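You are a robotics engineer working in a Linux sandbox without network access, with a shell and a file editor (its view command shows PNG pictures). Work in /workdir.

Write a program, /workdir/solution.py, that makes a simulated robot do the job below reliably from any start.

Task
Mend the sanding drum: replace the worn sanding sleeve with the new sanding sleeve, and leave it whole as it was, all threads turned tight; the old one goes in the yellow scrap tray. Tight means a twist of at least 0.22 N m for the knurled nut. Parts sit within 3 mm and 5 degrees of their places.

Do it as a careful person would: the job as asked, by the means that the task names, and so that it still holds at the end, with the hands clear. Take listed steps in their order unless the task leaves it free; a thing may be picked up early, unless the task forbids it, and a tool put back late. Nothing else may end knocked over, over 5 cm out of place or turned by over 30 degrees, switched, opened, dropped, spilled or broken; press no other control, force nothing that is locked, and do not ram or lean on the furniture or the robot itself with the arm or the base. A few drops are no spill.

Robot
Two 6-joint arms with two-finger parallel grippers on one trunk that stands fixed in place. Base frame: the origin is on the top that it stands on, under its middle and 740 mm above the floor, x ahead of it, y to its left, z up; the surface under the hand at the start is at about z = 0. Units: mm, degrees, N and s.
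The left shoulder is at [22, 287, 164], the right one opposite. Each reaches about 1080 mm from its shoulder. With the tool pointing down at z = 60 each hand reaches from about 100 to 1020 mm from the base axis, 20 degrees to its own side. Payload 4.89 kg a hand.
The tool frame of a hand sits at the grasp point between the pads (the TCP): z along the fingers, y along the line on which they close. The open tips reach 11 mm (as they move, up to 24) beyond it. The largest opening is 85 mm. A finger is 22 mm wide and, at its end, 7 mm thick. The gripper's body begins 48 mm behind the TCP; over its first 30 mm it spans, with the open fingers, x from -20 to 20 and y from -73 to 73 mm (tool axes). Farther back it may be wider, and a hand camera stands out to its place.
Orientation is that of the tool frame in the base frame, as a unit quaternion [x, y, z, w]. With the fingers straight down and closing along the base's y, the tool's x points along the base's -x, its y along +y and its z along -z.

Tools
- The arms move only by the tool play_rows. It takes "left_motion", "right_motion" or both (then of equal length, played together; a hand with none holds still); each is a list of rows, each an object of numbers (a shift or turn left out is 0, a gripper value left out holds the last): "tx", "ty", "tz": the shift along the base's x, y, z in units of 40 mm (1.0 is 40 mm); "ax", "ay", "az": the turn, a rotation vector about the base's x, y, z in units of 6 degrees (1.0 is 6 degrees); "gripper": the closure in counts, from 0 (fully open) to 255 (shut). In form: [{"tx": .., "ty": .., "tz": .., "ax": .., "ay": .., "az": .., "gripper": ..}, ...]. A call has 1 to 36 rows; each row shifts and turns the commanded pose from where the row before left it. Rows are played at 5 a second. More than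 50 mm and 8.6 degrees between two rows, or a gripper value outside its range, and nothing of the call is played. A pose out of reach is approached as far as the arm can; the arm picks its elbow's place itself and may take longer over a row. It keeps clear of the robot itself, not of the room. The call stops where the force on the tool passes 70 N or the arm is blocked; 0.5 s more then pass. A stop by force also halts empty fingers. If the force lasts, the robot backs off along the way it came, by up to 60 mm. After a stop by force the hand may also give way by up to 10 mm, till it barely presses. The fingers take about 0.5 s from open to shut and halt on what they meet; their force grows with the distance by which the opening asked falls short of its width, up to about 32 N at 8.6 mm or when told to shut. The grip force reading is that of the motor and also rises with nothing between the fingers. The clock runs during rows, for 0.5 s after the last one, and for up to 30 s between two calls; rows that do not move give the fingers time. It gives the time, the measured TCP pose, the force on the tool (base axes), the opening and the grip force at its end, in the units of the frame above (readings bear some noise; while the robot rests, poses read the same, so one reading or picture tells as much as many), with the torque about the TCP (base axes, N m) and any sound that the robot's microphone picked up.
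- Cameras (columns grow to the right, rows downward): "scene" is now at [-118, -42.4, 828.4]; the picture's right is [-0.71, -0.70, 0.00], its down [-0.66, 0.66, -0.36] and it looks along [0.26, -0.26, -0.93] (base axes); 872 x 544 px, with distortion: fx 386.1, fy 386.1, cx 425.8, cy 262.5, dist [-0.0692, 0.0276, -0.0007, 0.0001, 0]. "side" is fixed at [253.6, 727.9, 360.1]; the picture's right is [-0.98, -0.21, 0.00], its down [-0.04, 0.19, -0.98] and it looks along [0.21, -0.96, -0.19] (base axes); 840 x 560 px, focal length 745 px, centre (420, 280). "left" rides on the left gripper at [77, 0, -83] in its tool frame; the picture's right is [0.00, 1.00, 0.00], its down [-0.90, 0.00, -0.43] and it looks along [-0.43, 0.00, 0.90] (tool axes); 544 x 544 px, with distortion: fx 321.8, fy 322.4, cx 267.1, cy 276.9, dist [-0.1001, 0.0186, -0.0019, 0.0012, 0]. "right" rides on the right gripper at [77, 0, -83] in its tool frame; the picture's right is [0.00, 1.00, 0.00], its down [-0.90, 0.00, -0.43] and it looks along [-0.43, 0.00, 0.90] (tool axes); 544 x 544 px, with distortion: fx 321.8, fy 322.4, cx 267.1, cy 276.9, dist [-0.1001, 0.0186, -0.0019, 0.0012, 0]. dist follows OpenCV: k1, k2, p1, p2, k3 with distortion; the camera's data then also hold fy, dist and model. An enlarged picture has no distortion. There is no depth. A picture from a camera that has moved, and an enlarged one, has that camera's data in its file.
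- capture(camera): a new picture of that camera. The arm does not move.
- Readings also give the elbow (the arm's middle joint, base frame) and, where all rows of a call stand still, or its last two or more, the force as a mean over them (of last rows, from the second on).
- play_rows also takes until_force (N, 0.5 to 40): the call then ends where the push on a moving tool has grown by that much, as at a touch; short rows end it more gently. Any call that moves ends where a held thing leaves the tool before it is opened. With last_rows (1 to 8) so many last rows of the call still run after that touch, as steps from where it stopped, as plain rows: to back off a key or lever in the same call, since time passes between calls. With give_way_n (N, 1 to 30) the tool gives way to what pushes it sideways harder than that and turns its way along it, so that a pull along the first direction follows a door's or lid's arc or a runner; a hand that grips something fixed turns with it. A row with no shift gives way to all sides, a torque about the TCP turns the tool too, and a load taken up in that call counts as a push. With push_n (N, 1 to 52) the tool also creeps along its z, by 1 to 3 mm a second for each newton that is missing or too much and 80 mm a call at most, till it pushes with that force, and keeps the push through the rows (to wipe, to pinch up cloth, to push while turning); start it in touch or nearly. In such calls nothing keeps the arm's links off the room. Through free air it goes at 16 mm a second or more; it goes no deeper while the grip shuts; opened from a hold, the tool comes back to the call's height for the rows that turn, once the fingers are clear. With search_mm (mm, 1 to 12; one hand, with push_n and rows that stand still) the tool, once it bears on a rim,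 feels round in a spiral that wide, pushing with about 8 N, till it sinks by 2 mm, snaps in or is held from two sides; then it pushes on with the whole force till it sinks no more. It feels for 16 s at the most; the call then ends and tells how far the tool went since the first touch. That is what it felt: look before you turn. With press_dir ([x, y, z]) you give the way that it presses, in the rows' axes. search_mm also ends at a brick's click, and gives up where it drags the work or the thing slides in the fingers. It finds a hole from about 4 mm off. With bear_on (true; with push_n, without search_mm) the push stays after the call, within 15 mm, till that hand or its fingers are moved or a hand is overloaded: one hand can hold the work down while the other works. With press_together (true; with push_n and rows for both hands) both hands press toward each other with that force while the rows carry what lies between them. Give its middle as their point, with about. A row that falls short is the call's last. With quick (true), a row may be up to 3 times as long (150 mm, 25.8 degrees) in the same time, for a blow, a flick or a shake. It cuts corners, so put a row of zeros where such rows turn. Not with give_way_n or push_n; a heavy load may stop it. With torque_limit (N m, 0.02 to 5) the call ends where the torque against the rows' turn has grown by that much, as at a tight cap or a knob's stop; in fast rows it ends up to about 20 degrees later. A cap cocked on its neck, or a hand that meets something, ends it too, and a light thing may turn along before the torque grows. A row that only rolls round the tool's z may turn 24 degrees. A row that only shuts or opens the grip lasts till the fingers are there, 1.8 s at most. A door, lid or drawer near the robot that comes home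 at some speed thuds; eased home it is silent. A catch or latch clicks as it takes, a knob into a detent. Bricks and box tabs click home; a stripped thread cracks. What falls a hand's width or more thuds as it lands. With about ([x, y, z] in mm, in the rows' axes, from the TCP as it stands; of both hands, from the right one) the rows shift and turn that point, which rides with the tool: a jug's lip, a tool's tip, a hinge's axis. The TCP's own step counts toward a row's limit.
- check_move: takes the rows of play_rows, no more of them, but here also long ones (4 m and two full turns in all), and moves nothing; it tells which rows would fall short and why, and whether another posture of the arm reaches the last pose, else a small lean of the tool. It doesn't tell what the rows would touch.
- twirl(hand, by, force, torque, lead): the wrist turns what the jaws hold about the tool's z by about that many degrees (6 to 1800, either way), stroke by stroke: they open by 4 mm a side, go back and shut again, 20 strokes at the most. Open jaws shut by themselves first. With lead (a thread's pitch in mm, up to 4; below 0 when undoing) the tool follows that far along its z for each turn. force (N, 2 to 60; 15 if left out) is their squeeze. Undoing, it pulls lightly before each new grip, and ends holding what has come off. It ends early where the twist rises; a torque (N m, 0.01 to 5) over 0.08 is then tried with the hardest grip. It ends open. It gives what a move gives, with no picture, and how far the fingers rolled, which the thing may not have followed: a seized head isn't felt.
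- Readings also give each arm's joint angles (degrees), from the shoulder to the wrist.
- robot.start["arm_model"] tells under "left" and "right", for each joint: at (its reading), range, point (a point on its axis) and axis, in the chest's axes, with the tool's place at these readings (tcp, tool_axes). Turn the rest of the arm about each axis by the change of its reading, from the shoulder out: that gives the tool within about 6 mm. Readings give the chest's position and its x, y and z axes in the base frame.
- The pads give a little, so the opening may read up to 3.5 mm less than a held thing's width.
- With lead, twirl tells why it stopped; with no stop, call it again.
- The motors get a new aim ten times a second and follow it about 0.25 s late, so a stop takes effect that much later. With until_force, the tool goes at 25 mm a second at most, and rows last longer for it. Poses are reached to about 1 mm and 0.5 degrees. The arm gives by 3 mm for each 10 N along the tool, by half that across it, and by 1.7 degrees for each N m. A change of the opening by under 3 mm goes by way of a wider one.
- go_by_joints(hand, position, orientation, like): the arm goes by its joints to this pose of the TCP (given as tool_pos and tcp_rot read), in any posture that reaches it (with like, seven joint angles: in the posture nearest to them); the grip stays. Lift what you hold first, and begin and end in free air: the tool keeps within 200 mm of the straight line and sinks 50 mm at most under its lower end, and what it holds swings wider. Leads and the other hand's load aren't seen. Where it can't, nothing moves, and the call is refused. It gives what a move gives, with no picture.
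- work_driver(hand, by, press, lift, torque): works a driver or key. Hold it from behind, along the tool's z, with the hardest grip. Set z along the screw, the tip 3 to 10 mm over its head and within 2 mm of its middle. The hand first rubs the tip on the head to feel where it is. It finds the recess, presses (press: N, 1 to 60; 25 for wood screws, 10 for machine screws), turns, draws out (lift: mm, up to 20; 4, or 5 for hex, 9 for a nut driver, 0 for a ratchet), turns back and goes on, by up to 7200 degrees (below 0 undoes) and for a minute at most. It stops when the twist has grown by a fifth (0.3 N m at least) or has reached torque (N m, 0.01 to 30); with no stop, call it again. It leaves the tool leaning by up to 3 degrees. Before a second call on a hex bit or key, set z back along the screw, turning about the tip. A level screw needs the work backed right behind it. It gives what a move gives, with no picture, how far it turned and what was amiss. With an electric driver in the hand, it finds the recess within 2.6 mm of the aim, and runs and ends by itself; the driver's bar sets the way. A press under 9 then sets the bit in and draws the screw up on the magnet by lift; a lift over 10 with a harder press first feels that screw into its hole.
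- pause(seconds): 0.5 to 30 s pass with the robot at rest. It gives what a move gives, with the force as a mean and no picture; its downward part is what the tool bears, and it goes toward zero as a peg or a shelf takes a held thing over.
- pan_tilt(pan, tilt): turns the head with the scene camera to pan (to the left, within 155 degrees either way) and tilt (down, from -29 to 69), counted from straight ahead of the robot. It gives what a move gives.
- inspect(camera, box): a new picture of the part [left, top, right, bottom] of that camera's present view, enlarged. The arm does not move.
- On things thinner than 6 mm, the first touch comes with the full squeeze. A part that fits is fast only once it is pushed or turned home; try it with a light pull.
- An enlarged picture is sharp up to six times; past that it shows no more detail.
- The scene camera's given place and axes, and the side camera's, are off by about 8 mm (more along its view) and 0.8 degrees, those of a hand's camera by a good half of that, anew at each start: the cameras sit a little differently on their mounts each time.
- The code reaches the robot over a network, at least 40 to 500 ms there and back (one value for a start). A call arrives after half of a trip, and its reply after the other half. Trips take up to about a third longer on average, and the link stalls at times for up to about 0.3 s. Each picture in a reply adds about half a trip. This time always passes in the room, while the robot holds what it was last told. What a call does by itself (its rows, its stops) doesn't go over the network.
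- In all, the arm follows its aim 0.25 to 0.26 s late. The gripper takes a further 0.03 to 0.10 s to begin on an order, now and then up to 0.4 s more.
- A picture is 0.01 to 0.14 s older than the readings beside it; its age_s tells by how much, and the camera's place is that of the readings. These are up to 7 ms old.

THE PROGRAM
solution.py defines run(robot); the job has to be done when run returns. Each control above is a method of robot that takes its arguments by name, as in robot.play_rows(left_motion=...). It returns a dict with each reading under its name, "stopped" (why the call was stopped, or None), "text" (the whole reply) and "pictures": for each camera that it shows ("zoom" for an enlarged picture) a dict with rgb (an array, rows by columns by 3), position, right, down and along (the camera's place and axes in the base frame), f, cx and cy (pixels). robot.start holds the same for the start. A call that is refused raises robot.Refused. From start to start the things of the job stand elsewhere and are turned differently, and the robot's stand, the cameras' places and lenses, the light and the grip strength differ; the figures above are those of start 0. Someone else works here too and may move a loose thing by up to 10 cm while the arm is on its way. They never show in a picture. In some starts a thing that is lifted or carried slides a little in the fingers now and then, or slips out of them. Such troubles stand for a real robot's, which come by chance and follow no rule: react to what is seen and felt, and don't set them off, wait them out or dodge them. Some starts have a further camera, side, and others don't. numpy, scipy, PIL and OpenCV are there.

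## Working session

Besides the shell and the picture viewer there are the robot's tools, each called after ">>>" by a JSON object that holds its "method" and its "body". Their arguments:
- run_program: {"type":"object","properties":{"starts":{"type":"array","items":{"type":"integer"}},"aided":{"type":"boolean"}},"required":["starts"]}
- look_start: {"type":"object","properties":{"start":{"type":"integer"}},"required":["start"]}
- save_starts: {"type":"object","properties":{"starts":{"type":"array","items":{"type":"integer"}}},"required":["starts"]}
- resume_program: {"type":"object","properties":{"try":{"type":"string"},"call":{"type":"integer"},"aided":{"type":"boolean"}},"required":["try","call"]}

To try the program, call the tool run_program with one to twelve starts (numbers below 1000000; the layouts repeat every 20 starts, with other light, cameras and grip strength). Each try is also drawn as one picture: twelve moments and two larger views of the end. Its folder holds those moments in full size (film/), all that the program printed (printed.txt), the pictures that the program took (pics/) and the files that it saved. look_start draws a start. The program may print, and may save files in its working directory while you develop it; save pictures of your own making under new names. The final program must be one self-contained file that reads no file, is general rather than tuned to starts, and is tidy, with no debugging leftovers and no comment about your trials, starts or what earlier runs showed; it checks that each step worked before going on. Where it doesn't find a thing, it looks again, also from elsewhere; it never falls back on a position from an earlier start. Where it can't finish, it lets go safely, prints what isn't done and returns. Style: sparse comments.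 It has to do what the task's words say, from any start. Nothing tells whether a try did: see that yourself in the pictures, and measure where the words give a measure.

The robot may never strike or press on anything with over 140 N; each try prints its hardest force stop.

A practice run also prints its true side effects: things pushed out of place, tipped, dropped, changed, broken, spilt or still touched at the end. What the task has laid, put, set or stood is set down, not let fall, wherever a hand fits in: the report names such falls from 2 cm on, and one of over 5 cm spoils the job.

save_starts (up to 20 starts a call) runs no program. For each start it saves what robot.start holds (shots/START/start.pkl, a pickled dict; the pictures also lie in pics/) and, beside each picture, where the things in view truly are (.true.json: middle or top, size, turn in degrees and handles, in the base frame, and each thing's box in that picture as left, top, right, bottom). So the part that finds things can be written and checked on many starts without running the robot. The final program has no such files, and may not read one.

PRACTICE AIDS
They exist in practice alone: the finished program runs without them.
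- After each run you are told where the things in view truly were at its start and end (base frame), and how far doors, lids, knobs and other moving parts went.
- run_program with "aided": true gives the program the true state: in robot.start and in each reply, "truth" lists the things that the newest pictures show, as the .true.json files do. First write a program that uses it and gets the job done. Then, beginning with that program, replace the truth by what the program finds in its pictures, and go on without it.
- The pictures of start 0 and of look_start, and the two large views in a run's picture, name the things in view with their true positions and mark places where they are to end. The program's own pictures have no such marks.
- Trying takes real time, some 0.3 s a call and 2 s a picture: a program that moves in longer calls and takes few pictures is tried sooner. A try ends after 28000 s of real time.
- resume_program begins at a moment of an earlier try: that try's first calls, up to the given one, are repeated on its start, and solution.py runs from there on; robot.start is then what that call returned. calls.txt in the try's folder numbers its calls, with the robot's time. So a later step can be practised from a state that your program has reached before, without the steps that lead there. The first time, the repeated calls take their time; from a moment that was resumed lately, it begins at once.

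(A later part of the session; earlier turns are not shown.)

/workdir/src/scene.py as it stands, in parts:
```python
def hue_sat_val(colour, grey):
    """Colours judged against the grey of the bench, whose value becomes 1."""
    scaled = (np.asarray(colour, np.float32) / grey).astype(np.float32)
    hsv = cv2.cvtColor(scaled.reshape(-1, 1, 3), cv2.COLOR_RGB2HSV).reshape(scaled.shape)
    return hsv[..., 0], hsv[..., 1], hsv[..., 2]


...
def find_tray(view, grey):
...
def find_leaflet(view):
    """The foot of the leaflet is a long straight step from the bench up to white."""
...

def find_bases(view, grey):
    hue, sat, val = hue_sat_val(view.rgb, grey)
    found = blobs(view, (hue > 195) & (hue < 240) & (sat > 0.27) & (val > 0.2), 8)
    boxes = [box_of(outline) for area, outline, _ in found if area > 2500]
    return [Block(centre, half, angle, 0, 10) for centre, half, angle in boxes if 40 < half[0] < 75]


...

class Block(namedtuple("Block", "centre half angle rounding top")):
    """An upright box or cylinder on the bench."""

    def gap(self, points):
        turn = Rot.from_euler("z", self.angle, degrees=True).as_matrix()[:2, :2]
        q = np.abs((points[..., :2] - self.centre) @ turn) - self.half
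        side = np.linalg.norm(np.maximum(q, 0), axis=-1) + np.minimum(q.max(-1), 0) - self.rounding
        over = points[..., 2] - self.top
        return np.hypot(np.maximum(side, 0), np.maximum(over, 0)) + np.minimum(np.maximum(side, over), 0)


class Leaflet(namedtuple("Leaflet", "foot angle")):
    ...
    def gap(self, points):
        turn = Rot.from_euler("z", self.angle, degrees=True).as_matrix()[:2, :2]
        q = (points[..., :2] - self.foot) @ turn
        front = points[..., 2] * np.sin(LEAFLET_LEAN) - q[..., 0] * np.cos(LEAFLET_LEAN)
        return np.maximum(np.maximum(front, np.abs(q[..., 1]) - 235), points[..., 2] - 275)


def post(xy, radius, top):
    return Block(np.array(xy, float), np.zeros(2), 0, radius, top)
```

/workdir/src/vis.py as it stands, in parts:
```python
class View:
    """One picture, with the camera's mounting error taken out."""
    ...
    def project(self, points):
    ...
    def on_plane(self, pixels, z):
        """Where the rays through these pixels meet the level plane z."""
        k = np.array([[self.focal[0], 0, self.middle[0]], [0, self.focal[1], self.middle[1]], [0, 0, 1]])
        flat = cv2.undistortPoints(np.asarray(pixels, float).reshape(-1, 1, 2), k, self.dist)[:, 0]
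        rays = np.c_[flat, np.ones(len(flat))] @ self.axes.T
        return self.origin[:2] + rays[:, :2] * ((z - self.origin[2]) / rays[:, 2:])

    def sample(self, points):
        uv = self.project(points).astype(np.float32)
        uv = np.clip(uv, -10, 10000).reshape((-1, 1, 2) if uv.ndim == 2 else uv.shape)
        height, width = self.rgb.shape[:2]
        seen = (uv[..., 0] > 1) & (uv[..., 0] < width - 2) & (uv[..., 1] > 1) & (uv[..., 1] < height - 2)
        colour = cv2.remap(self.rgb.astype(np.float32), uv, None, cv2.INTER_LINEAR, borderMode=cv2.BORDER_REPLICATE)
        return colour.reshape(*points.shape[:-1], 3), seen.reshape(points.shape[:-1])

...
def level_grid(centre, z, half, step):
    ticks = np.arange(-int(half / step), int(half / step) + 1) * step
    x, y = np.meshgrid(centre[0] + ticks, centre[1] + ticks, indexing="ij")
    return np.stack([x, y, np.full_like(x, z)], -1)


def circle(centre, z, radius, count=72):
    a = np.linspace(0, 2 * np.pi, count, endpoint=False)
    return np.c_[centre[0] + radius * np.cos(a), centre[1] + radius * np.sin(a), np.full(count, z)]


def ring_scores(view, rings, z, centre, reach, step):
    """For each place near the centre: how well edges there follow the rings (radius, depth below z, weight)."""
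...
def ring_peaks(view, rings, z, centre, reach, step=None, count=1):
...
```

View /workdir/v/a.png

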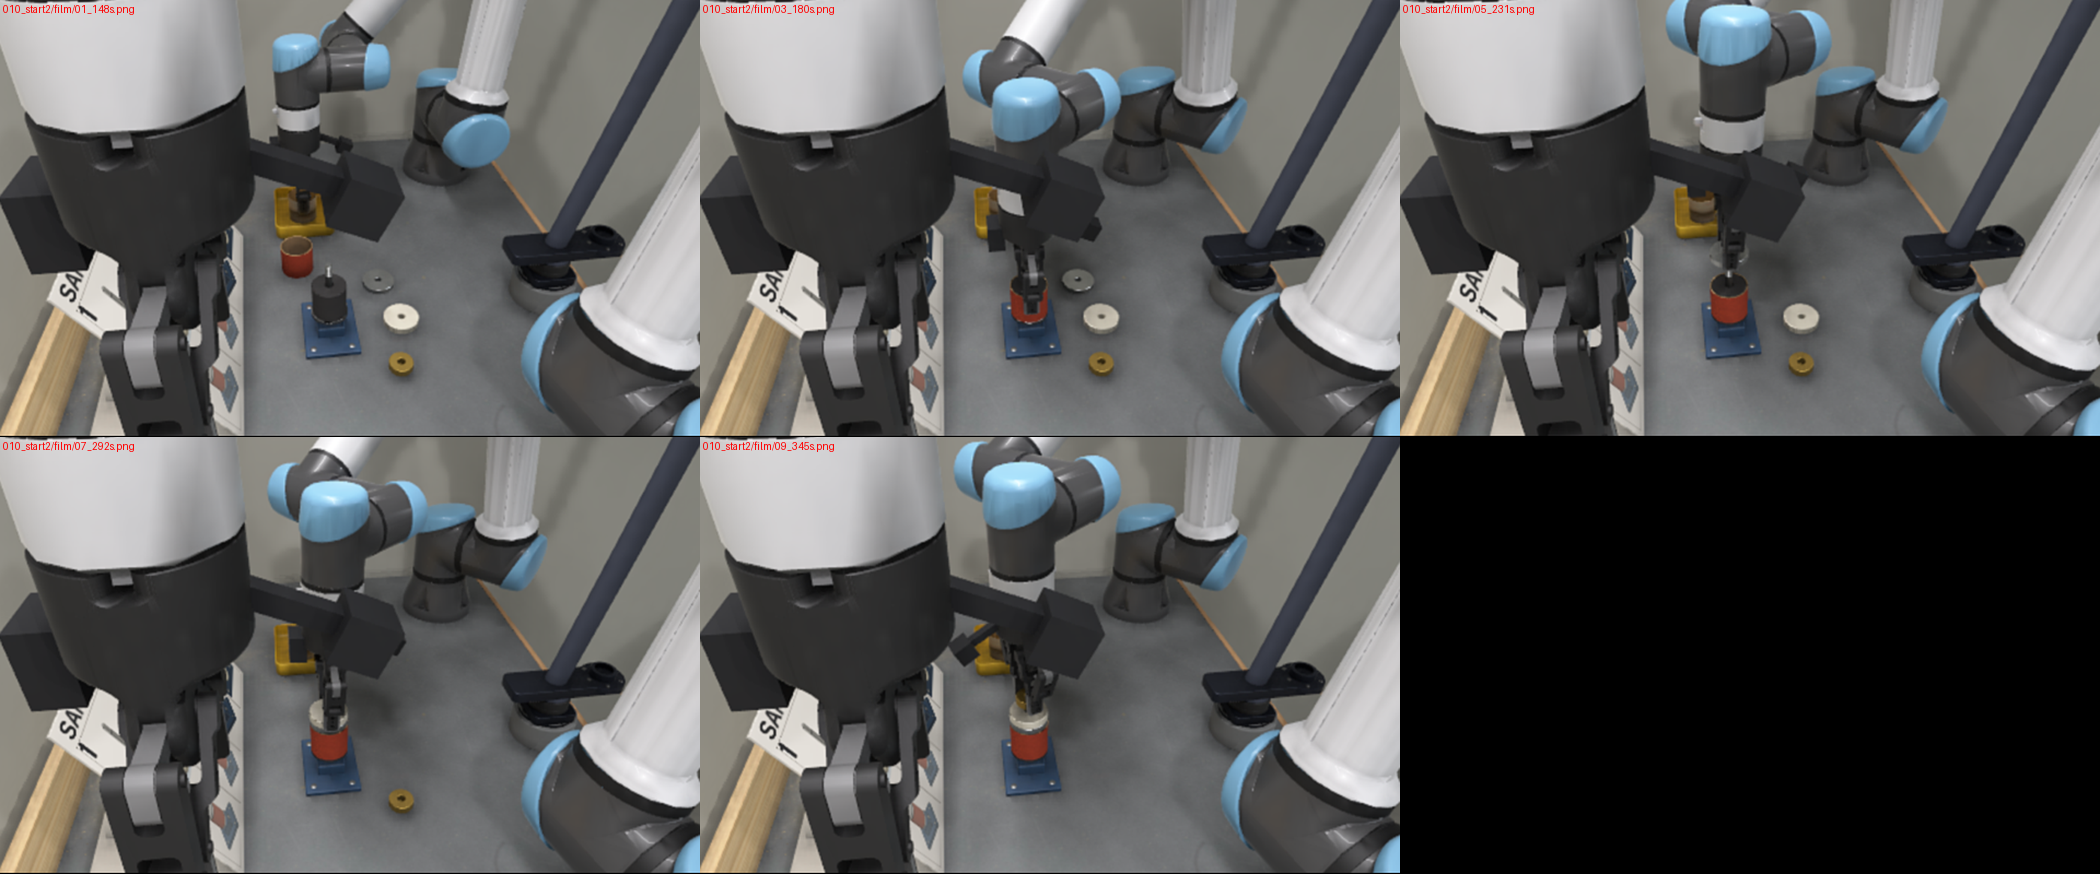

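```bash
cd /workdir && cat > src/head.py <<'E'
"""Replace the worn sleeve of the sanding drum, with the right hand and its camera."""
from collections import namedtuple

import cv2
import numpy as np
from scipy.optimize import least_squares
from scipy.spatial.transform import Rotation as Rot

DOWN = Rot.from_quat([0, 1, 0, 0])

# seat: height of the underside on the drum; hold: height of the TCP over the underside;
# rings: round edges seen from above, as (radius, depth below the top, weight)
Part = namedtuple("Part", "name radius height seat hold rings")
SLEEVE_RINGS = ((27.4, 0.0, 1.0), (25.6, 0.0, 1.0))
NUT = Part("knurled nut", 17.0, 18.0, 113.0, 27.0, ((16.5, 0.3, 1.0), (5.4, 0.0, 0.7)))
DISC = Part("guide disc", 27.0, 12.0, 101.0, 22.5, ((26.6, 0.3, 1.0), (5.8, 0.3, 0.5)))
PLATE = Part("pressure plate", 26.5, 9.0, 92.0, 21.8, ((26.1, 0.3, 1.0), (5.8, 0.3, 0.5)))
WORN = Part("worn sleeve", 27.5, 49.0, 42.0, 48.0, SLEEVE_RINGS)
NEW = Part("new sleeve", 27.5, 49.0, 42.0, 48.0, SLEEVE_RINGS)
SLEEVES = (WORN, NEW)

STACK_RINGS = NUT.rings + ((26.6, 18.3, 1.0),)
STACK_TOP = NUT.seat + NUT.height
SPINDLE_TOP = 129.0
THREAD_START = 122.0
RUBBER_TOP = 92.0
TRAY_FLOOR = 4.0
LEAFLET_LEAN = np.radians(22)

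PITCH = 1.5
STROKE = 330.0
TIGHT = 0.4
SLEEVE_SQUEEZE = 9.0
HOVER = 60.0
CLEAR = 172.0
LEAST_SCORE = 0.25
LOOKOUTS = ((310, -70, 400), (330, 110, 400), (330, -250, 400), (430, -20, 420), (230, -70, 400))


class Trouble(Exception):
    """A step did not work."""
E
cat >> src/vis.py <<'E'


def ring_height(view, rings, xy, heights):
    """The height at which the rings fit best at this place, and their score there."""
    scores = [ring_scores(view, rings, z, xy, 0.9, 0.4)[0].max() for z in heights]
    return float(heights[np.argmax(scores)]), float(max(scores))


def fit_mount(views, axis):
    """The camera's mounting error and the spindle's place that make all views of the drum agree."""
    mount, level = np.zeros(6), STACK_TOP - 6
    for reach in (14, 3, 3):
        marks = []
        for pic in (view.pic for view in views):
            view = View(pic, mount)
            marks += [(pic, view.project([*xy, level])) for xy, score in ring_peaks(view, STACK_RINGS, STACK_TOP, axis, reach)]
            note("cal", reach, ring_peaks(view, STACK_RINGS, STACK_TOP, axis, reach))  # dev

        def misses(x):
            off = [View(pic, x[:6]).on_plane(pixel, level)[0] - x[6:] for pic, pixel in marks]
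            return np.r_[np.ravel(off) / 0.15, x[:3] / 3, x[3:6] / 0.4]

        fit = least_squares(misses, np.r_[mount, axis], loss="soft_l1", f_scale=3)
        mount, axis = fit.x[:6], fit.x[6:]
    note("mount", mount, "axis", axis, "misses", fit.fun[:-6] * 0.15)  # dev
    if len(marks) < len(views) - 1 or np.median(np.abs(fit.fun[:-6])) > 3:
        raise Trouble("the views of the drum do not agree")
    return mount, axis
E
python3 - <<'E'
s=open('/workdir/src/scene.py').read()
a=s.index('def find_bases'); b=s.index('class Block')
s=s[:a]+'''def find_drum(view, grey, leaflet):
    """The nut and the disc are rings at known heights, over a blue base."""
    for xy, score in ring_peaks(view, STACK_RINGS, STACK_TOP, view.origin[:2] + [90, 0], 260, count=5):
        hue, sat, _ = hue_sat_val(view.sample(circle(xy, 8, 36))[0], grey)
        blue = np.mean((hue > 190) & (hue < 245) & (sat > 0.15))
        note("drum?", xy, score, blue)  # dev
        if score > LEAST_SCORE and blue > 0.2 and leaflet.gap(np.r_[xy, 0]) > 20:
            return xy
    return None


def looks_like(view, grey, part, xy, top):
    """Whether the colours of a round thing suit the part."""
    if part in SLEEVES:
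        hue, sat, _ = hue_sat_val(view.sample(circle(xy, top, 26.5))[0], grey)
        rim = np.mean(((hue < 50) | (hue > 345)) & (sat > 0.12))
        wall = np.vstack([circle(xy, top - depth, 27.5) for depth in (12, 25, 38)])
        facing = wall[((view.origin - wall)[:, :2] * (wall[:, :2] - xy)).sum(1) > 27.5 * 35]
        if len(facing) < 24:
            note("   rim", rim)  # dev
            return rim > 0.5
        hue, sat, _ = hue_sat_val(view.sample(facing)[0], grey)
        red = np.mean(((hue < 20) | (hue > 340)) & (sat > 0.45))
        note("   rim", rim, "red", red)  # dev
        return rim > 0.5 and (red > 0.3) == (part is NEW)
    face = np.vstack([circle(xy, top, part.radius * share) for share in (0.55, 0.8)])
    hue, sat, val = (np.median(c) for c in hue_sat_val(view.sample(face)[0], grey))
    note("   hsv", hue, sat, val)  # dev
    brass = 25 < hue < 75 and sat > 0.3
    return (brass or val > 1.3) if part is NUT else (not brass and val > 0.35)


def hand_points(width):
    """The undersides of fingers, knuckles, body and camera, from the TCP, for the hand at no yaw."""
    slabs = ((-11, 11, width / 2 + 8, -20), (-14, 14, width / 2 + 22, 12), (-20, 20, 73, 38),
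             (-42, 42, 45, 60), (-112, 70, 28, 66))
    return np.array([(x, y, z) for back, front, side, z in slabs
                     for x in np.linspace(back, front, int((front - back) / 9) + 2)
                     for y in np.linspace(-side, side, int(side / 4.5) + 2)])


'''+s[b:]
open('/workdir/src/scene.py','w').write(s)
E
cat > src/hand.py <<'E'
def row(shift=(0, 0, 0), turn=(0, 0, 0), width=None):
    values = dict(zip(("tx", "ty", "tz", "ax", "ay", "az"), np.r_[np.divide(shift, 40), np.divide(turn, 6)].tolist()))
    if width is not None:
        values["gripper"] = int(np.clip(round((85 - width) * 3), 0, 255))
    return values


def about_z(degrees):
    return Rot.from_euler("z", degrees, degrees=True)


def distance(a, b):
    """How far apart two places are, seen from above."""
    return float(np.hypot(a[0] - b[0], a[1] - b[1]))


class Hand:
    """One arm and the pose that it was last told: aim, yaw (not wrapped) and lean from straight down."""

    def __init__(self, robot, side):
        self.robot, self.side, self.reply = robot, side, robot.start
        self.sync()

    def reading(self, name):
        return np.array(self.reply[f"{self.side}_{name}"], float)

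    @property
    def pos(self):
        return self.reading("tool_pos")

    @property
    def rot(self):
        return Rot.from_quat(self.reading("tcp_rot"))

    @property
    def width(self):
        return float(self.reading("grip_width"))

    @property
    def squeeze(self):
        return float(self.reading("finger_force"))

    def sync(self):
        joints, turn = self.reading("joint angles"), self.rot * DOWN.inv()
        rough = joints[0] - joints[-1]
        self.aim = self.pos
        self.yaw = rough + (turn.as_euler("xyz", degrees=True)[2] - rough + 180) % 360 - 180
        self.lean = (about_z(-self.yaw) * turn).as_rotvec(degrees=True)

    def roll_range(self):
        middle = self.reading("joint angles")[0]
        return middle - STROKE / 2, middle + STROKE / 2

    def rows_to(self, goal, step=40.0, width=None):
        """Rows along a straight line, which also set the tool upright."""
        shift = np.asarray(goal, float) - self.aim
        turn = -about_z(self.yaw).apply(self.lean)
        count = int(max(np.linalg.norm(shift) / step, np.linalg.norm(turn) / 4)) + 1
        self.aim, self.lean = np.array(goal, float), np.zeros(3)
        return [row(shift / count, turn / count, width)] * count

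    def rows_rolling(self, yaw, rise=0.0):
        count = int(np.ceil(abs(yaw - self.yaw) / 23.9))
        rows = [row((0, 0, rise / count), (0, 0, (yaw - self.yaw) / count)) for _ in range(count)]
        self.aim, self.yaw = self.aim + [0, 0, rise if count else 0], yaw
        return rows

    def play(self, rows, **options):
        """Returns why the rows were stopped, or None."""
        for first in range(0, len(rows), 36):
            self.reply = self.robot.play_rows(**{self.side + "_motion": rows[first:first + 36]}, **options)
            stopped = self.reply["stopped"]
            if stopped or "push_n" in options:
                self.sync()
            if stopped and "left the tool" in stopped:
                raise Trouble("the part slipped out of the fingers")
            if stopped:
                return stopped
        return None

    def play_free(self, rows):
        """Rows through free air, which end at rest."""
        stopped = self.play(rows + [row(), row()])
        if stopped or np.linalg.norm(self.pos - self.aim) > 8:
            self.sync()
            raise Trouble(f"the arm did not get there ({stopped or 'it fell short'})")

    def go(self, goal, width=None):
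        self.play_free(self.rows_to(goal, width=width))

    def settle(self, goal):
        for _ in range(3):
            miss = np.asarray(goal) - self.pos
            if np.abs(miss).max() < 0.45:
                return
            self.play(self.rows_to(self.aim + np.clip(0.8 * miss, -4, 4)) + [row()])

    def feel(self, z, force):
        """Go straight up or down to this height; True if something was met on the way."""
        return bool(self.play(self.rows_to([*self.aim[:2], z], step=4.0) + [row()], until_force=force))

    def grip(self, width):
        self.play([row(width=width)])

    def twirl(self, **options):
        self.reply = self.robot.twirl(hand=self.side, **options)
        self.sync()
        return self.reply["stopped"] or ""
E
cat > src/job.py <<'E'
class Job:
    def __init__(self, robot):
        self.robot = robot
        self.hand = Hand(robot, "right")
        self.lens, self.mount, self.grey = None, np.zeros(6), None
        self.axis = self.tray = self.leaflet = None
        self.places = {}  # the middle of each part's underside
        self.taken = []  # spots that looked free and were not
        self.held, self.held_at = None, None  # the part in the fingers, and its underside from the TCP
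        self.sleeve_squeeze = SLEEVE_SQUEEZE

    # Seeing

    def look(self):
        pic = dict(self.robot.capture(camera="right")["pictures"]["right"])
        if self.lens is None:
            self.lens = self.hand.rot.inv().apply(pic["position"] - self.hand.pos)
        # The tool's own reading gives the camera's place in the frame that the arm moves in.
        pic["position"] = self.hand.pos + self.hand.rot.apply(self.lens)
        keep(self, pic)  # dev
        return View(pic, self.mount)

    def lookouts(self, near=None):
        """Wide views of the bench, the first one from over the given place."""
        poses = LOOKOUTS if near is None else ((np.clip(near[0], 230, 480), near[1], 310),) + LOOKOUTS
        for pose in poses:
            self.travel(pose, 0)
            yield self.look()

    def on_drum(self, place):
        return place[2] > 30

    def floor_at(self, xy):
        return TRAY_FLOOR if self.tray.gap(np.r_[xy[:2], -50]) < 0 else 0.0

    def spot_on_bench(self, view, part, near, reach, unless=()):
        others = [p for other, p in self.places.items() if other is not part and not self.on_drum(p)]
        top = self.floor_at(near) + part.height
        for xy, score in ring_peaks(view, part.rings, top, near[:2], reach, count=6):
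            free = all(distance(xy, p) > 20 for p in [self.axis, *others, *unless]) and self.leaflet.gap(np.r_[xy, 0]) > 10
            if score > LEAST_SCORE:  # dev
                note("bench?", part.name, xy, score, free)  # dev
            if score > LEAST_SCORE and free and looks_like(view, self.grey, part, xy, top):
                return np.r_[xy, self.floor_at(xy)]
        return None

    def spot_on_drum(self, view, part):
        tops = part.height + np.arange(part.seat - 5, SPINDLE_TOP + 3, 0.75)
        top, score = ring_height(view, part.rings, self.axis, tops)
        note("drum?", part.name, "over seat", top - part.height - part.seat, score)  # dev
        if score > LEAST_SCORE and looks_like(view, self.grey, part, self.axis, top):
            return np.r_[self.axis, top - part.height]
        return None

    def search(self, part, last, unless):
        for view in self.lookouts(last):
            place = self.spot_on_bench(view, part, view.origin + [80, 0, 0], 250, unless)
            if place is not None:
                return place
        raise Trouble(f"the {part.name} is nowhere to be seen")

    def locate(self, part):
        """Bring the open hand over the part, wherever it is now."""
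        place, misses = self.places[part], []
        for _ in range(8):
            self.travel(place + [0, 0, part.height + HOVER], self.best_yaw(part, place), 85)
            view = self.look()
            seen = self.spot_on_drum(view, part) if self.on_drum(place) else self.spot_on_bench(view, part, place, 25)
            if seen is None:
                misses.append(place)
                place = self.search(part, place, misses)
                continue
            self.places[part] = seen
            if np.linalg.norm(seen - place) < 8:
                return seen
            place = seen
        raise Trouble(f"the {part.name} was not found")

    def locate_tray(self):
        for view in self.lookouts(self.tray.centre):
            tray = find_tray(view, self.grey)
            note("tray", tray)  # dev
            if tray:
                self.tray = tray
                return
        raise Trouble("the scrap tray is nowhere to be seen")

    def check_hold(self):
        """See that the part still sits in the fingers as it was gripped."""
        part = self.held
        under = self.hand.pos + self.held_at
        found = ring_peaks(self.look(), part.rings, under[2] + part.height, under[:2], 8)
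        note("hold", part.name, [(xy - under[:2], score) for xy, score in found])  # dev
        if not self.holding(part):
            raise Trouble(f"the {part.name} is not in the fingers")
        if not found or found[0][1] < LEAST_SCORE or distance(found[0][0], under) > 3:
            raise Trouble(f"the {part.name} has slid in the fingers")

    # Finding room

    def obstacles(self, without):
        things = [post((0, 0), 75, 900), post((22, -287), 80, 300), post((22, 287), 80, 300), self.leaflet, self.tray,
                  post(self.axis, 68, 10), post(self.axis, 28, RUBBER_TOP), post(self.axis, 6, SPINDLE_TOP)]
        return things + [post(p[:2], part.radius, p[2] + part.height) for part, p in self.places.items() if part is not without]

    def room(self, part, place, yaw):
        points = about_z(yaw).apply(hand_points(2 * part.radius + 18)) + place + [0, 0, part.hold]
        things = [thing for thing in self.obstacles(part) if thing is not self.tray or place[2] == 0]
        return min(thing.gap(points).min() for thing in things)

    def best_yaw(self, part, place):
        if self.on_drum(place):
            return 0
        return max(range(-90, 196, 15), key=lambda yaw: min(self.room(part, place, yaw), 22) - abs(yaw) / 60)

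    def free_spot(self, part):
        """A place on the bench near the hand, well apart from everything else."""
        spots = level_grid((300, -40), 0, 260, 10).reshape(-1, 3)
        gaps = np.min([thing.gap(spots) for thing in self.obstacles(part) + self.taken], 0) - part.radius
        spots = spots[(gaps > 45) & (spots[:, 0] > 180) & (self.leaflet.gap(spots * [1, 0, 0] + [0, self.leaflet.foot[1], 0]) > 50)]
        for spot in sorted(spots, key=lambda spot: distance(spot, self.hand.pos)):
            if self.room(part, spot, 0) > 20:
                return spot
        raise Trouble(f"there is no room for the {part.name}")

    # Handling

    def travel(self, goal, yaw, width=None):
        """Go over everything on the bench, and roll where the camera is farther from the mast."""
        hand, rows = self.hand, []
        if distance(hand.aim, goal) > 12 or abs(yaw - hand.yaw) > 5:
            level = max(CLEAR, SPINDLE_TOP + 14 - self.held_at[2] if self.held else 0, min(hand.aim[2], goal[2]))
            roll_first = np.hypot(*hand.aim[:2]) > np.hypot(*goal[:2])
            if hand.aim[2] < level - 2:
                rows += hand.rows_to([*hand.aim[:2], level]) + [row()]
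            if roll_first:
                rows += hand.rows_rolling(yaw)
            rows += hand.rows_to([*goal[:2], max(level, goal[2])], width=width) + hand.rows_rolling(yaw) + [row()]
        hand.play_free(rows + hand.rows_to(goal, width=width))

    def holding(self, part):
        return abs(self.hand.width - 2 * part.radius + 1) < 3.5 and self.hand.squeeze > 2

    def pinch(self, part, force):
        """Shut the fingers on the part with about this force; returns the opening asked for."""
        width = 2 * part.radius - 1.3 - force / 3.7
        for _ in range(4):
            self.hand.play([row(width=width), row()])
            lack = force - self.hand.squeeze
            if abs(lack) < 1.6 or abs(self.hand.width - width) < 0.3:
                break
            width -= lack / 3.7
        return width

    def grasp(self, part):
        hand = self.hand
        place = self.locate(part)
        grasp = place + [0, 0, part.hold]
        hand.go([*grasp[:2], hand.aim[2]], width=2 * part.radius + 18)
        if hand.feel(grasp[2] + 1, 6):
            raise Trouble(f"the fingers met something beside the {part.name}")
        hand.settle(grasp)
        found = ring_peaks(self.look(), part.rings, place[2] + part.height, grasp[:2], 8)
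        note("between", part.name, [(xy - grasp[:2], score) for xy, score in found])  # dev
        if not found or found[0][1] < LEAST_SCORE or distance(found[0][0], grasp) > 4:
            raise Trouble(f"the {part.name} is not between the fingers")
        if part in SLEEVES:
            # A harder grip would clamp the sleeve to the rubber drum.
            self.pinch(part, self.sleeve_squeeze)
        else:
            hand.grip(0)
        if not self.holding(part):
            raise Trouble(f"the fingers missed the {part.name}")
        self.held, self.held_at = part, np.array([0, 0, place[2] - hand.pos[2]])

    def release(self):
        hand, part = self.hand, self.held
        under = hand.pos + self.held_at
        on_axis = distance(under, self.axis) < 8 and self.on_drum(under)
        self.places[part] = np.r_[self.axis, under[2]] if on_axis else np.r_[under[:2], self.floor_at(under)]
        self.held = None
        hand.grip(2 * part.radius + 16)
        hand.go([*hand.aim[:2], under[2] + part.height + HOVER])

    def lift_off_drum(self):
        for force in (8, 12, 16):
            if not self.hand.feel(SPINDLE_TOP + 15 - self.held_at[2], force):
                return
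        raise Trouble(f"the {self.held.name} does not come off")

    def set_down(self, spot, yaw):
        hand, part = self.hand, self.held
        rest = spot[2] - self.held_at[2]
        self.travel([*spot[:2], rest + 60], yaw)
        for _ in range(3):
            if not hand.feel(rest - 6, 3) or hand.pos[2] < rest + 3:
                break
        if hand.pos[2] > rest + 15:
            self.taken.append(post(spot[:2], 40, 50))
            raise Trouble(f"something is in the way of the {part.name}")
        if not self.holding(part):
            raise Trouble(f"the {part.name} is not in the fingers")
        self.release()

    def let_go(self):
        """After trouble: put down what is still held, and rise."""
        hand, part = self.hand, self.held
        hand.play([row(), row()])
        if part and self.holding(part):
            under = hand.pos + self.held_at
            if distance(under, self.axis) < 8 and self.on_drum(under) and under[2] < SPINDLE_TOP - 4:
                hand.feel(part.seat - self.held_at[2], 5)
                self.release()
            else:
                self.set_down(self.free_spot(part), 0)
        self.held = None
        hand.grip(min(hand.width + 16, 85) if hand.squeeze > 2 else hand.width)
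        hand.go([*hand.aim[:2], max(hand.aim[2], CLEAR)])

    # The nut

    def unscrew(self):
        """Turn the gripped nut stroke by stroke until it lifts."""
        hand = self.hand
        low, high = hand.roll_range()
        for _ in range(10):
            hand.play([row(width=46)] + hand.rows_rolling(low) + [row(), row(width=0)])
            if not self.holding(NUT):
                raise Trouble("the fingers missed the nut")
            turned = hand.aim + [0, 0, PITCH * STROKE / 360]
            if hand.play(hand.rows_rolling(high, turned[2] - hand.aim[2]) + hand.rows_to(turned + [0, 0, 3.5]) + [row()]):
                raise Trouble("the nut is stuck")
            note("lag", hand.aim[2] - hand.pos[2])  # dev
            if hand.aim[2] - hand.pos[2] < 1.5 and not hand.feel(turned[2] + 12, 8):
                return
            hand.play(hand.rows_to(turned))
        raise Trouble("the nut does not come loose")

    def start_thread(self):
        hand = self.hand
        for _ in range(3):
            low, high = hand.roll_range()
            if hand.yaw < high - 20:
                hand.play([row(width=46)] + hand.rows_rolling(high) + [row(), row(width=0)])
            hand.play(hand.rows_rolling(low, -PITCH * STROKE / 360), push_n=5)
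            level = hand.pos[2]
            hand.play(hand.rows_to([*self.axis, level + 3]) + [row()])
            caught = hand.pos[2] < level + 1.5
            hand.play(hand.rows_to([*self.axis, level]))
            note("caught", caught, level)  # dev
            if caught:
                return
        raise Trouble("the nut's thread does not catch")

    def run_down(self):
        """Light strokes that end short of the seat, or where the nut begins to bear."""
        hand = self.hand
        low, high = hand.roll_range()
        lowest = NUT.seat + NUT.hold
        for _ in range(int((hand.pos[2] + self.held_at[2] - NUT.seat) / (PITCH * STROKE / 360))):
            hand.play([row(width=44)] + hand.rows_rolling(high) + [row(), row(width=29.7), row()])
            if hand.play(hand.rows_rolling(low, -min(PITCH * STROKE / 360, hand.aim[2] - lowest)), torque_limit=0.15):
                break

    # The steps

    def clear_left_arm(self):
        left = Hand(self.robot, "left")
        left.play_free(left.rows_to([*left.aim[:2], 420]) + left.rows_to([300, 540, 420]))

    def survey(self):
        for view in self.lookouts():
            self.grey = np.median(view.rgb[:300].reshape(-1, 3), 0)
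            self.tray = self.tray or find_tray(view, self.grey)
            self.leaflet = self.leaflet or find_leaflet(view)
            if self.leaflet and self.axis is None:
                self.axis = find_drum(view, self.grey, self.leaflet)
            if self.tray and self.axis is not None:
                break
        else:
            raise Trouble("the drum, the tray or the leaflet is not to be seen")
        sleeve = self.spot_on_bench(view, NEW, view.origin + [80, 0, 0], 280)
        self.places[NEW] = self.search(NEW, None, ()) if sleeve is None else sleeve
        note("survey", self.tray, self.leaflet, self.axis, self.places[NEW])  # dev

    def measure_drum(self):
        views = []
        for height, yaw in ((160, 0), (54, 120), (54, 0), (54, -105), (20, -105)):
            self.travel([*self.axis, STACK_TOP + height], yaw, 85)
            views.append(self.look())
        self.mount, self.axis = fit_mount(views, self.axis)
        for part in (WORN, PLATE, DISC, NUT):
            self.places[part] = np.r_[self.axis, part.seat]

    def take_off(self, part):
        if self.on_drum(self.places[part]):
            self.grasp(part)
            if part is NUT:
                self.unscrew()
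            self.lift_off_drum()
            self.check_hold()
            self.set_down(self.free_spot(part), 0)
        self.locate(part)

    def scrap(self):
        self.grasp(WORN)
        if self.on_drum(self.places[WORN]):
            self.hand.feel(WORN.seat + 58 - self.held_at[2], 12)
            if not self.rubber_stayed():
                self.sleeve_squeeze *= 0.75
                raise Trouble("the rubber drum comes along with the sleeve")
            self.lift_off_drum()
        self.locate_tray()
        self.check_hold()
        spot = np.r_[self.tray.centre, TRAY_FLOOR]
        self.set_down(spot, self.best_yaw(WORN, spot))
        self.locate(WORN)
        self.locate_tray()
        if self.tray.gap(self.places[WORN] - [0, 0, 50]) > -WORN.radius + 6:
            raise Trouble("the worn sleeve is not in the tray")

    def rubber_stayed(self):
        view = self.look()
        wall = np.vstack([circle(self.axis, z, 25) for z in (50, 58, 66)])
        toward = (view.origin[:2] - self.axis) / distance(view.origin, self.axis)
        _, sat, val = hue_sat_val(view.sample(wall[(wall[:, :2] - self.axis) @ toward > 21])[0], self.grey)
        note("rubber", np.percentile(val, [10, 50, 90]), np.percentile(sat, [10, 50, 90]))  # dev
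        return np.mean(val < 0.6) > 0.7

    def slide_on(self):
        """Lower the held part over the spindle, feeling for the hole where it bears on a rim."""
        hand, part = self.hand, self.held
        mouth = RUBBER_TOP if part in SLEEVES else SPINDLE_TOP
        rest = (THREAD_START if part is NUT else part.seat) - self.held_at[2]
        above = np.r_[self.axis, mouth + 4] - self.held_at
        hand.go(above)
        hand.settle(above)
        for force in (4, 4, 5, 6, 8, 8):
            hand.feel(rest - 3, force)
            note("slide", part.name, hand.pos - [*self.axis, rest])  # dev
            if hand.pos[2] < rest + 1.5:
                return
            if hand.pos[2] + self.held_at[2] > mouth - 3.5:
                hand.play([row(), row()], push_n=6, search_mm=4)
                note("searched", part.name, hand.pos - [*self.axis, rest], hand.lean)  # dev
                if hand.pos[2] < rest + 1.5:
                    return
        raise Trouble(f"the {part.name} does not go on")

    def put_on(self, part):
        if not self.on_drum(self.places[part]) or self.locate(part)[2] > (THREAD_START if part is NUT else part.seat) + 2.5:
            self.grasp(part)
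            self.travel(np.r_[self.axis, SPINDLE_TOP + 15] - self.held_at, 0)
            self.check_hold()
            if part is NUT:
                self.travel(self.hand.aim, self.hand.roll_range()[1])
            self.slide_on()
            if part is NUT:
                self.start_thread()
                self.run_down()
            self.release()
        place = self.locate(part)
        if not self.on_drum(place) or place[2] > (THREAD_START if part is NUT else part.seat) + 2.5:
            raise Trouble(f"the {part.name} is not on its seat")

    def tighten(self):
        hand = self.hand
        grasp = self.locate(NUT) + [0, 0, NUT.hold]
        hand.grip(48)
        hand.feel(grasp[2] + 1, 6)
        hand.settle(grasp)
        for _ in range(4):
            if "rose to the torque" in hand.twirl(by=720, force=15, torque=TIGHT, lead=PITCH):
                break
        else:
            raise Trouble("the nut does not get tight")
        hand.go([*self.axis, STACK_TOP + HOVER])
        if self.locate(NUT)[2] > NUT.seat + 2:
            raise Trouble("the nut binds above its seat")

    def stand_clear(self):
        self.hand.go([*self.hand.aim[:2], 330])

    def persist(self, step, *args):
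        for tries_left in reversed(range(5)):
            try:
                return step(*args)
            except Trouble as trouble:
                note("TROUBLE", step.__name__, trouble)  # dev
                if not tries_left:
                    raise
                self.let_go()


def run(robot):
    job = Job(robot)
    steps = [("move the left arm aside", job.clear_left_arm),
             ("find the parts", job.survey),
             ("measure the drum", job.measure_drum),
             *((f"take off the {part.name}", job.take_off, part) for part in (NUT, DISC, PLATE)),
             ("put the worn sleeve in the tray", job.scrap),
             *((f"put on the {part.name}", job.put_on, part) for part in (NEW, PLATE, DISC, NUT)),
             ("tighten the nut", job.tighten),
             ("take the hand away", job.stand_clear)]
    for done, (_, step, *args) in enumerate(steps):
        note("STEP", _)  # dev
        try:
            job.persist(step, *args)
        except (Trouble, robot.Refused) as trouble:
            try:
                job.let_go()
                job.stand_clear()
            except (Trouble, robot.Refused) as further:
                print(f"The hand could not be taken away: {further}.")
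            print(f"Stopped: {trouble}. Not done: {', '.join(name for name, *_ in steps[done:])}.")
            return
    print("The new sleeve is on the drum, the nut is tight and the worn sleeve is in the tray.")
E
cat > src/dev.py <<'E'
import pickle as _pickle, traceback as _tb
_LOG = []
_STATE = dict(calls=0, pics=[], truth=None, t=0)


def _fmt(x):
    if isinstance(x, (float, np.floating)):
        return f"{x:.2f}"
    if isinstance(x, np.ndarray):
        return _fmt(x.tolist())
    if isinstance(x, (list, tuple)):
        return "[" + " ".join(_fmt(v) for v in x) + "]"
    return str(x)


def note(*a):
    line = " ".join(_fmt(x) for x in a)
    with open("log.txt", "a") as f:
        f.write(line + "\n")
    if a[0] == "TROUBLE":
        print(f"#{_STATE['calls']} t={_STATE['t']}", line)


def keep(job, pic):
    n = len(_STATE["pics"])
    _STATE["pics"].append(dict(pic={k: v for k, v in pic.items() if k != "rgb"}, mount=job.mount.copy(), tcp=job.hand.pos, yaw=job.hand.yaw,
                               held=job.held and job.held.name, held_at=job.held_at, truth=_STATE["truth"], call=_STATE["calls"], grey=job.grey, width=job.hand.width,
                               where=[f.name for f in _tb.extract_stack()[-5:-2]]))
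    _pickle.dump(_STATE["pics"], open("views.pkl", "wb"))
    names = ("knurled nut", "guide disc", "pressure plate", "worn sanding sleeve", "new sanding sleeve", "rubber drum", "yellow scrap tray")
    note(f"PIC {n}", *[f"{t['name'].split()[0]}={t['centre']}/{t['yaw']}/{t['tilt']}".replace(".0", "").replace(" ", "") for t in _STATE["truth"] or [] if t["name"] in names])


class _Proxy:
    def __init__(self, robot):
        self._r, self.start, self.Refused = robot, robot.start, robot.Refused

    def __getattr__(self, name):
        def call(**k):
            r = getattr(self._r, name)(**k)
            _STATE["calls"] += 1
            if name in ("capture", "inspect"):
                _STATE["truth"] = r.get("truth")
            elif "right_tool_pos" in r:
                _STATE["t"] = r["t"]
                e = np.round((Rot.from_quat(r["right_tcp_rot"]) * DOWN.inv()).as_euler("xyz", degrees=True), 1)
                f = lambda v: " ".join(map(str, v))
                skip = ("left_", "right_", "chest", "t:", "head", "right joints", "left joints", "stopped")
                extra = [l for l in r["text"].split("\n") if not l.startswith(skip)]
                opts = {a: (len(b) if "motion" in a else b) for a, b in k.items()}
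                note(f"  #{_STATE['calls']} {name[:5]} {f(f'{a[:7]}={b}' for a, b in opts.items())} t={r['t']} p={f(r['right_tool_pos'])} e={f(e)} F={f(r['right_wrist_force'])} Mz={r['right_moment'][2]} w={r['right_grip_width']} ff={r['right_finger_force']}", (r["stopped"] or "")[:230], extra or "")
            return r
        return call


_run = run


def run(robot):
    try:
        _run(_Proxy(robot))
    finally:
        print("t", _STATE["t"], "calls", _STATE["calls"])
E
cat > build.py <<'E'
import sys,re
parts=['head','vis','scene','hand','job']
src='\n\n\n'.join(open(f'/workdir/src/{p}.py').read().strip('\n') for p in parts)+'\n'
mode=sys.argv[1] if len(sys.argv)>1 else 'dev'
if mode=='final':
    src=''.join(l for l in src.splitlines(True) if not l.rstrip().endswith('# dev'))
else:
    for extra in sys.argv[2:]:
        src+='\n\n'+open(extra).read()
    src+='\n\n'+open('/workdir/src/dev.py').read()
compile(src,'solution.py','exec')
open('/workdir/solution.py','w').write(src)
print(mode,len(src.splitlines()),'lines')
E
cat > lib.py <<'E'
import pickle,time,glob,sys,json
from PIL import Image
for _f in ('head','vis','scene','hand','job'): exec(open(f'/workdir/src/{_f}.py').read())
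np.set_printoptions(suppress=True,precision=2,linewidth=200)
VERB=[False]
def note(*a):
    if VERB[0]: print(*[round(float(x),2) if isinstance(x,(float,np.floating)) else x for x in a])
def keep(*a): pass
def views(run):
    V=pickle.load(open(f'{run}/views.pkl','rb'))
    files=sorted(f for f in glob.glob(f'{run}/pics/*_right.png') if not f.endswith('000_right.png'))
    files=files[-len(V):]
    for v,f in zip(V,files):
        v['file']=f
    return V
def view_of(v):
    return View(dict(v['pic'],rgb=np.array(Image.open(v['file']).convert('RGB'))),v['mount'])
E
cat > t_over.py <<'E'
from lib import *
VERB[0]=True
for s in [0,1,3,4,6,7,8,9,16,17,18,19]:
    T,out=pickle.load(open(f'runs/011_start{s}/cal.pkl','rb'))
    t0=time.time()
    v=View(out[0][1]['pictures']['right'])
    st=pickle.load(open(f'shots/{s}/start.pkl','rb'))
    class R: start=st
    j=Job(R); j.lookouts=lambda near=None: iter([v])
    print('==',s,T['knurled nut']['centre'],T['new sanding sleeve']['centre'])
    j.survey()
    for part in (WORN, PLATE, DISC, NUT): j.places[part] = np.r_[j.axis, part.seat]
    j.hand.reply=dict(st,right_tool_pos=[*j.axis,170])
    for part in (NUT,DISC,PLATE):
        j.places[part]=j.free_spot(part)
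    j.places[WORN]=np.r_[j.tray.centre,4]
    y=j.best_yaw(NEW,j.places[NEW]); y2=j.best_yaw(WORN,j.places[WORN])
    print('   spots',[j.places[p][:2] for p in (NUT,DISC,PLATE)],'yaw new',y,round(j.room(NEW,j.places[NEW],y)),'yaw tray',y2,round(j.room(WORN,j.places[WORN],y2)),round(time.time()-t0,1))
E
python3 t_over.py 2>&1 | cut -c1-200 | grep -v '^survey'
```

```text
== 0 [250.0, 32.0, 122.0] [213.0, -61.0, 25.0]
drum? [248.46  35.72] 0.49 0.64
bench? new sleeve [212.79 -60.17] 0.5 True
   rim 1.0
Traceback (most recent call last):
  File "/workdir/t_over.py", line 15, in <module>
    j.places[part]=j.free_spot(part)
                   ~~~~~~~~~~~^^^^^^
  File "<string>", line 124, in free_spot
lib.Trouble: there is no room for the guide disc
```

```bash
cd /workdir && python3 - <<'E'
s=open('src/job.py').read()
a=s.index('        spots = level_grid((300, -40)'); b=s.index('            if self.room(part, spot, 0) > 20')
s=s[:a]+'''        spots = level_grid((300, -30), 0, 320, 10).reshape(-1, 3)
        spots = spots[(spots[:, 0] > 130) & (spots[:, 0] < 480)]
        gaps = np.min([thing.gap(spots) for thing in self.obstacles(part) + self.taken], 0) - part.radius
        costs = np.linalg.norm(spots[:, :2] - self.hand.pos[:2], axis=1) + 3 * np.maximum(50 - gaps, 0)
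        for spot in spots[gaps > 20][np.argsort(costs[gaps > 20])]:
'''+s[b:]
open('src/job.py','w').write(s)
E
python3 t_over.py 2>&1 | cut -c1-200 | grep -v '^survey'
```

```text
== 0 [250.0, 32.0, 122.0] [213.0, -61.0, 25.0]
drum? [248.46  35.72] 0.49 0.64
bench? new sleeve [212.79 -60.17] 0.5 True
   rim 1.0
   spots [array([260, 170]), array([160, 150]), array([ 140, -140])] yaw new 60 22 yaw tray 0 48 1.4
== 1 [350.0, 82.0, 122.0] [351.0, -24.0, 25.0]
drum? [344.66  83.59] 0.61 0.67
bench? new sleeve [342.6  -24.51] 0.62 True
   rim 1.0 red 0.49
   spots [array([250, 180]), array([210,  30]), array([340, 230])] yaw new 60 23 yaw tray 0 103 1.1
== 3 [350.0, 32.0, 122.0] [418.0, -66.0, 25.0]
drum? [348.71  32.05] 0.61 0.68
bench? new sleeve [413.69 -65.58] 0.53 True
   rim 1.0 red 0.71
   spots [array([250, -60]), array([280, 160]), array([390, 170])] yaw new -15 24 yaw tray 0 77 1.0
== 4 [350.0, -18.0, 122.0] [241.0, -184.0, 25.0]
drum? [350.11 -13.98] 0.6 0.65
bench? new sleeve [ 240.34 -171.75] 0.62 True
   rim 0.97 red 0.0
bench? new sleeve [375.68  -6.15] 0.55 True
   rim 0.0 red 0.0
bench? new sleeve [ 240.91 -181.94] 0.54 True
   rim 1.0 red 0.98
   spots [array([220, -50]), array([220,  50]), array([340, 130])] yaw new 0 52 yaw tray 0 102 1.3
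== 6 [300.0, 82.0, 122.0] [306.0, -83.0, 25.0]
drum? [294.2   79.91] 0.61 0.67
bench? new sleeve [310.56 107.68] 0.57 True
   rim 0.07 red 0.0
bench? new sleeve [296.92 -82.19] 0.56 True
   rim 0.97
   spots [array([260, 210]), array([160, 140]), array([210, -30])] yaw new -45 25 yaw tray 0 51 1.4
== 7 [300.0, 82.0, 122.0] [191.0, -25.0, 25.0]
drum? [297.93  84.15] 0.61 0.67
bench? new sleeve [191.12 -24.1 ] 0.55 True
   rim 1.0
   spots [array([180, 150]), array([350, 220]), array([240, 220])] yaw new 30 23 yaw tray 0 80 1.4
== 8 [200.0, 32.0, 122.0] [188.0, -118.0, 25.0]
drum? [201.42  32.09] 0.55 0.64
bench? new sleeve [ 192.67 -115.5 ] 0.52 True
   rim 0.92
   spots [array([160, 160]), array([260, 170]), array([240, 270])] yaw new 0 34 yaw tray -30 23 1.5
== 9 [350.0, 32.0, 122.0] [378.0, 153.0, 25.0]
drum? [350.45  31.19] 0.62 0.65
bench? new sleeve [378.11 151.24] 0.62 True
   rim 1.0 red 0.81
   spots [array([410, -90]), array([210,  70]), array([270, 160])] yaw new 30 26 yaw tray 0 75 1.4
== 16 [350.0, 82.0, 122.0] [443.0, 115.0, 25.0]
drum? [350.89  84.64] 0.59 0.67
bench? new sleeve [443.24 115.83] 0.64 True
   rim 1.0 red 0.77
   spots [array([340, -50]), array([210,  50]), array([300, 220])] yaw new -15 18 yaw tray 0 107 1.4
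== 17 [350.0, 82.0, 122.0] [429.0, 120.0, 25.0]
drum? [346.26  74.57] 0.59 0.68
bench? new sleeve [421.6  111.16] 0.5 True
   rim 0.93 red 0.38
   spots [array([250, -20]), array([350, 220]), array([230, 160])] yaw new -15 15 yaw tray 0 78 1.4
== 18 [300.0, 82.0, 122.0] [168.0, 21.0, 25.0]
drum? [300.04  81.38] 0.59 0.67
bench? new sleeve [167.98  17.74] 0.61 True
   rim 1.0 red 0.59
   spots [array([220, 190]), array([270, -60]), array([340, 220])] yaw new -45 28 yaw tray 0 97 1.1
== 19 [350.0, 32.0, 122.0] [443.0, -18.0, 25.0]
drum? [348.22  29.29] 0.6 0.65
bench? new sleeve [439.94 -22.81] 0.6 True
   rim 1.0 red 0.75
   spots [array([240, 110]), array([220, -40]), array([410, 160])] yaw new 120 22 yaw tray 0 117 1.5
```

```bash
cd /workdir && python3 build.py dev
```

```text
dev 873 lines
```

>>> {"method": "run_program", "body": {"starts": [37,28], "aided": true}}

```text
start 37: the program ran to its end; ended at 514 s after 232 calls; force stops 0; side effects: none; picture: runs/012_start37/film.png
truly, at the start (base frame, mm): new sanding sleeve middle [429.0, 120.0, 25.0], turned -93.0 degrees; pressure plate middle [350.0, 82.0, 97.0], turned -90.0 degrees; guide disc middle [350.0, 82.0, 107.0], turned -90.0 degrees; knurled nut middle [350.0, 82.0, 122.0], turned -90.0 degrees; worn sanding sleeve middle [350.0, 82.0, 67.0], turned -90.0 degrees; leaflet middle [598.0, 137.0, 133.0], turned -89.0 degrees; yellow scrap tray middle [285.0, -152.0, 15.0], turned 2.0 degrees
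truly, at the end (base frame, mm): new sanding sleeve middle [350.0, 82.0, 67.0], turned -81.0 degrees; pressure plate middle [350.0, 82.0, 96.0], turned -90.0 degrees; guide disc middle [350.0, 82.0, 107.0], turned -85.0 degrees; knurled nut middle [350.0, 82.0, 122.0], turned 33.0 degrees; worn sanding sleeve middle [284.0, -153.0, 29.0], turned -90.0 degrees; drum scrap top [285.0, -152.0, 4.0], turned 2.0 degrees; leaflet middle [598.0, 137.0, 133.0], turned -89.0 degrees; yellow scrap tray middle [285.0, -152.0, 15.0], turned 2.0 degrees; corner post middle [378.0, 747.0, 54.0], turned -90.0 degrees
#114 t=239.6 TROUBLE put_on the new sleeve has slid in the fingers
The new sleeve is on the drum, the nut is tight and the worn sleeve is in the tray.
t 514.1 calls 232

start 28: the program ran to its end; ended at 154 s after 64 calls; force stops 0; side effects: drum guide is still touched; picture: runs/012_start28/film.png
truly, at the start (base frame, mm): new sanding sleeve middle [188.0, -118.0, 25.0], turned 101.0 degrees; pressure plate middle [200.0, 32.0, 97.0], turned -90.0 degrees; guide disc middle [200.0, 32.0, 107.0], turned -90.0 degrees; knurled nut middle [200.0, 32.0, 122.0], turned -90.0 degrees; worn sanding sleeve middle [200.0, 32.0, 67.0], turned -90.0 degrees; drum scrap top [220.0, -268.0, 4.0], turned -90.0 degrees; leaflet middle [437.0, 140.0, 133.0], turned -96.0 degrees; yellow scrap tray middle [220.0, -268.0, 15.0], turned -90.0 degrees
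truly, at the end (base frame, mm): new sanding sleeve middle [188.0, -118.0, 25.0], turned 101.0 degrees; pressure plate middle [200.0, 32.0, 97.0], turned -90.0 degrees; guide disc middle [179.0, 91.0, 153.0], turned -90.0 degrees; knurled nut middle [250.0, 160.0, 9.0], turned -164.0 degrees; worn sanding sleeve middle [200.0, 32.0, 67.0], turned -90.0 degrees; drum scrap top [220.0, -268.0, 4.0], turned -90.0 degrees; leaflet middle [437.0, 140.0, 133.0], turned -96.0 degrees; yellow scrap tray middle [220.0, -268.0, 15.0], turned -90.0 degrees; corner post middle [228.0, 697.0, 54.0], turned -90.0 degrees; corner post middle [228.0, 767.0, 54.0], turned -90.0 degrees
#60 t=149.3 TROUBLE take_off the arm did not get there (it fell short)
The hand could not be taken away: the arm did not get there (it fell short).
Stopped: the arm did not get there (it fell short). Not done: take off the guide disc, take off the pressure plate, put the worn sleeve in the tray, put on the new sleeve, put on the pressure plate, put on the guide disc, put on the knurled nut, tighten the nut, take the hand away.
t 154.0 calls 64
```

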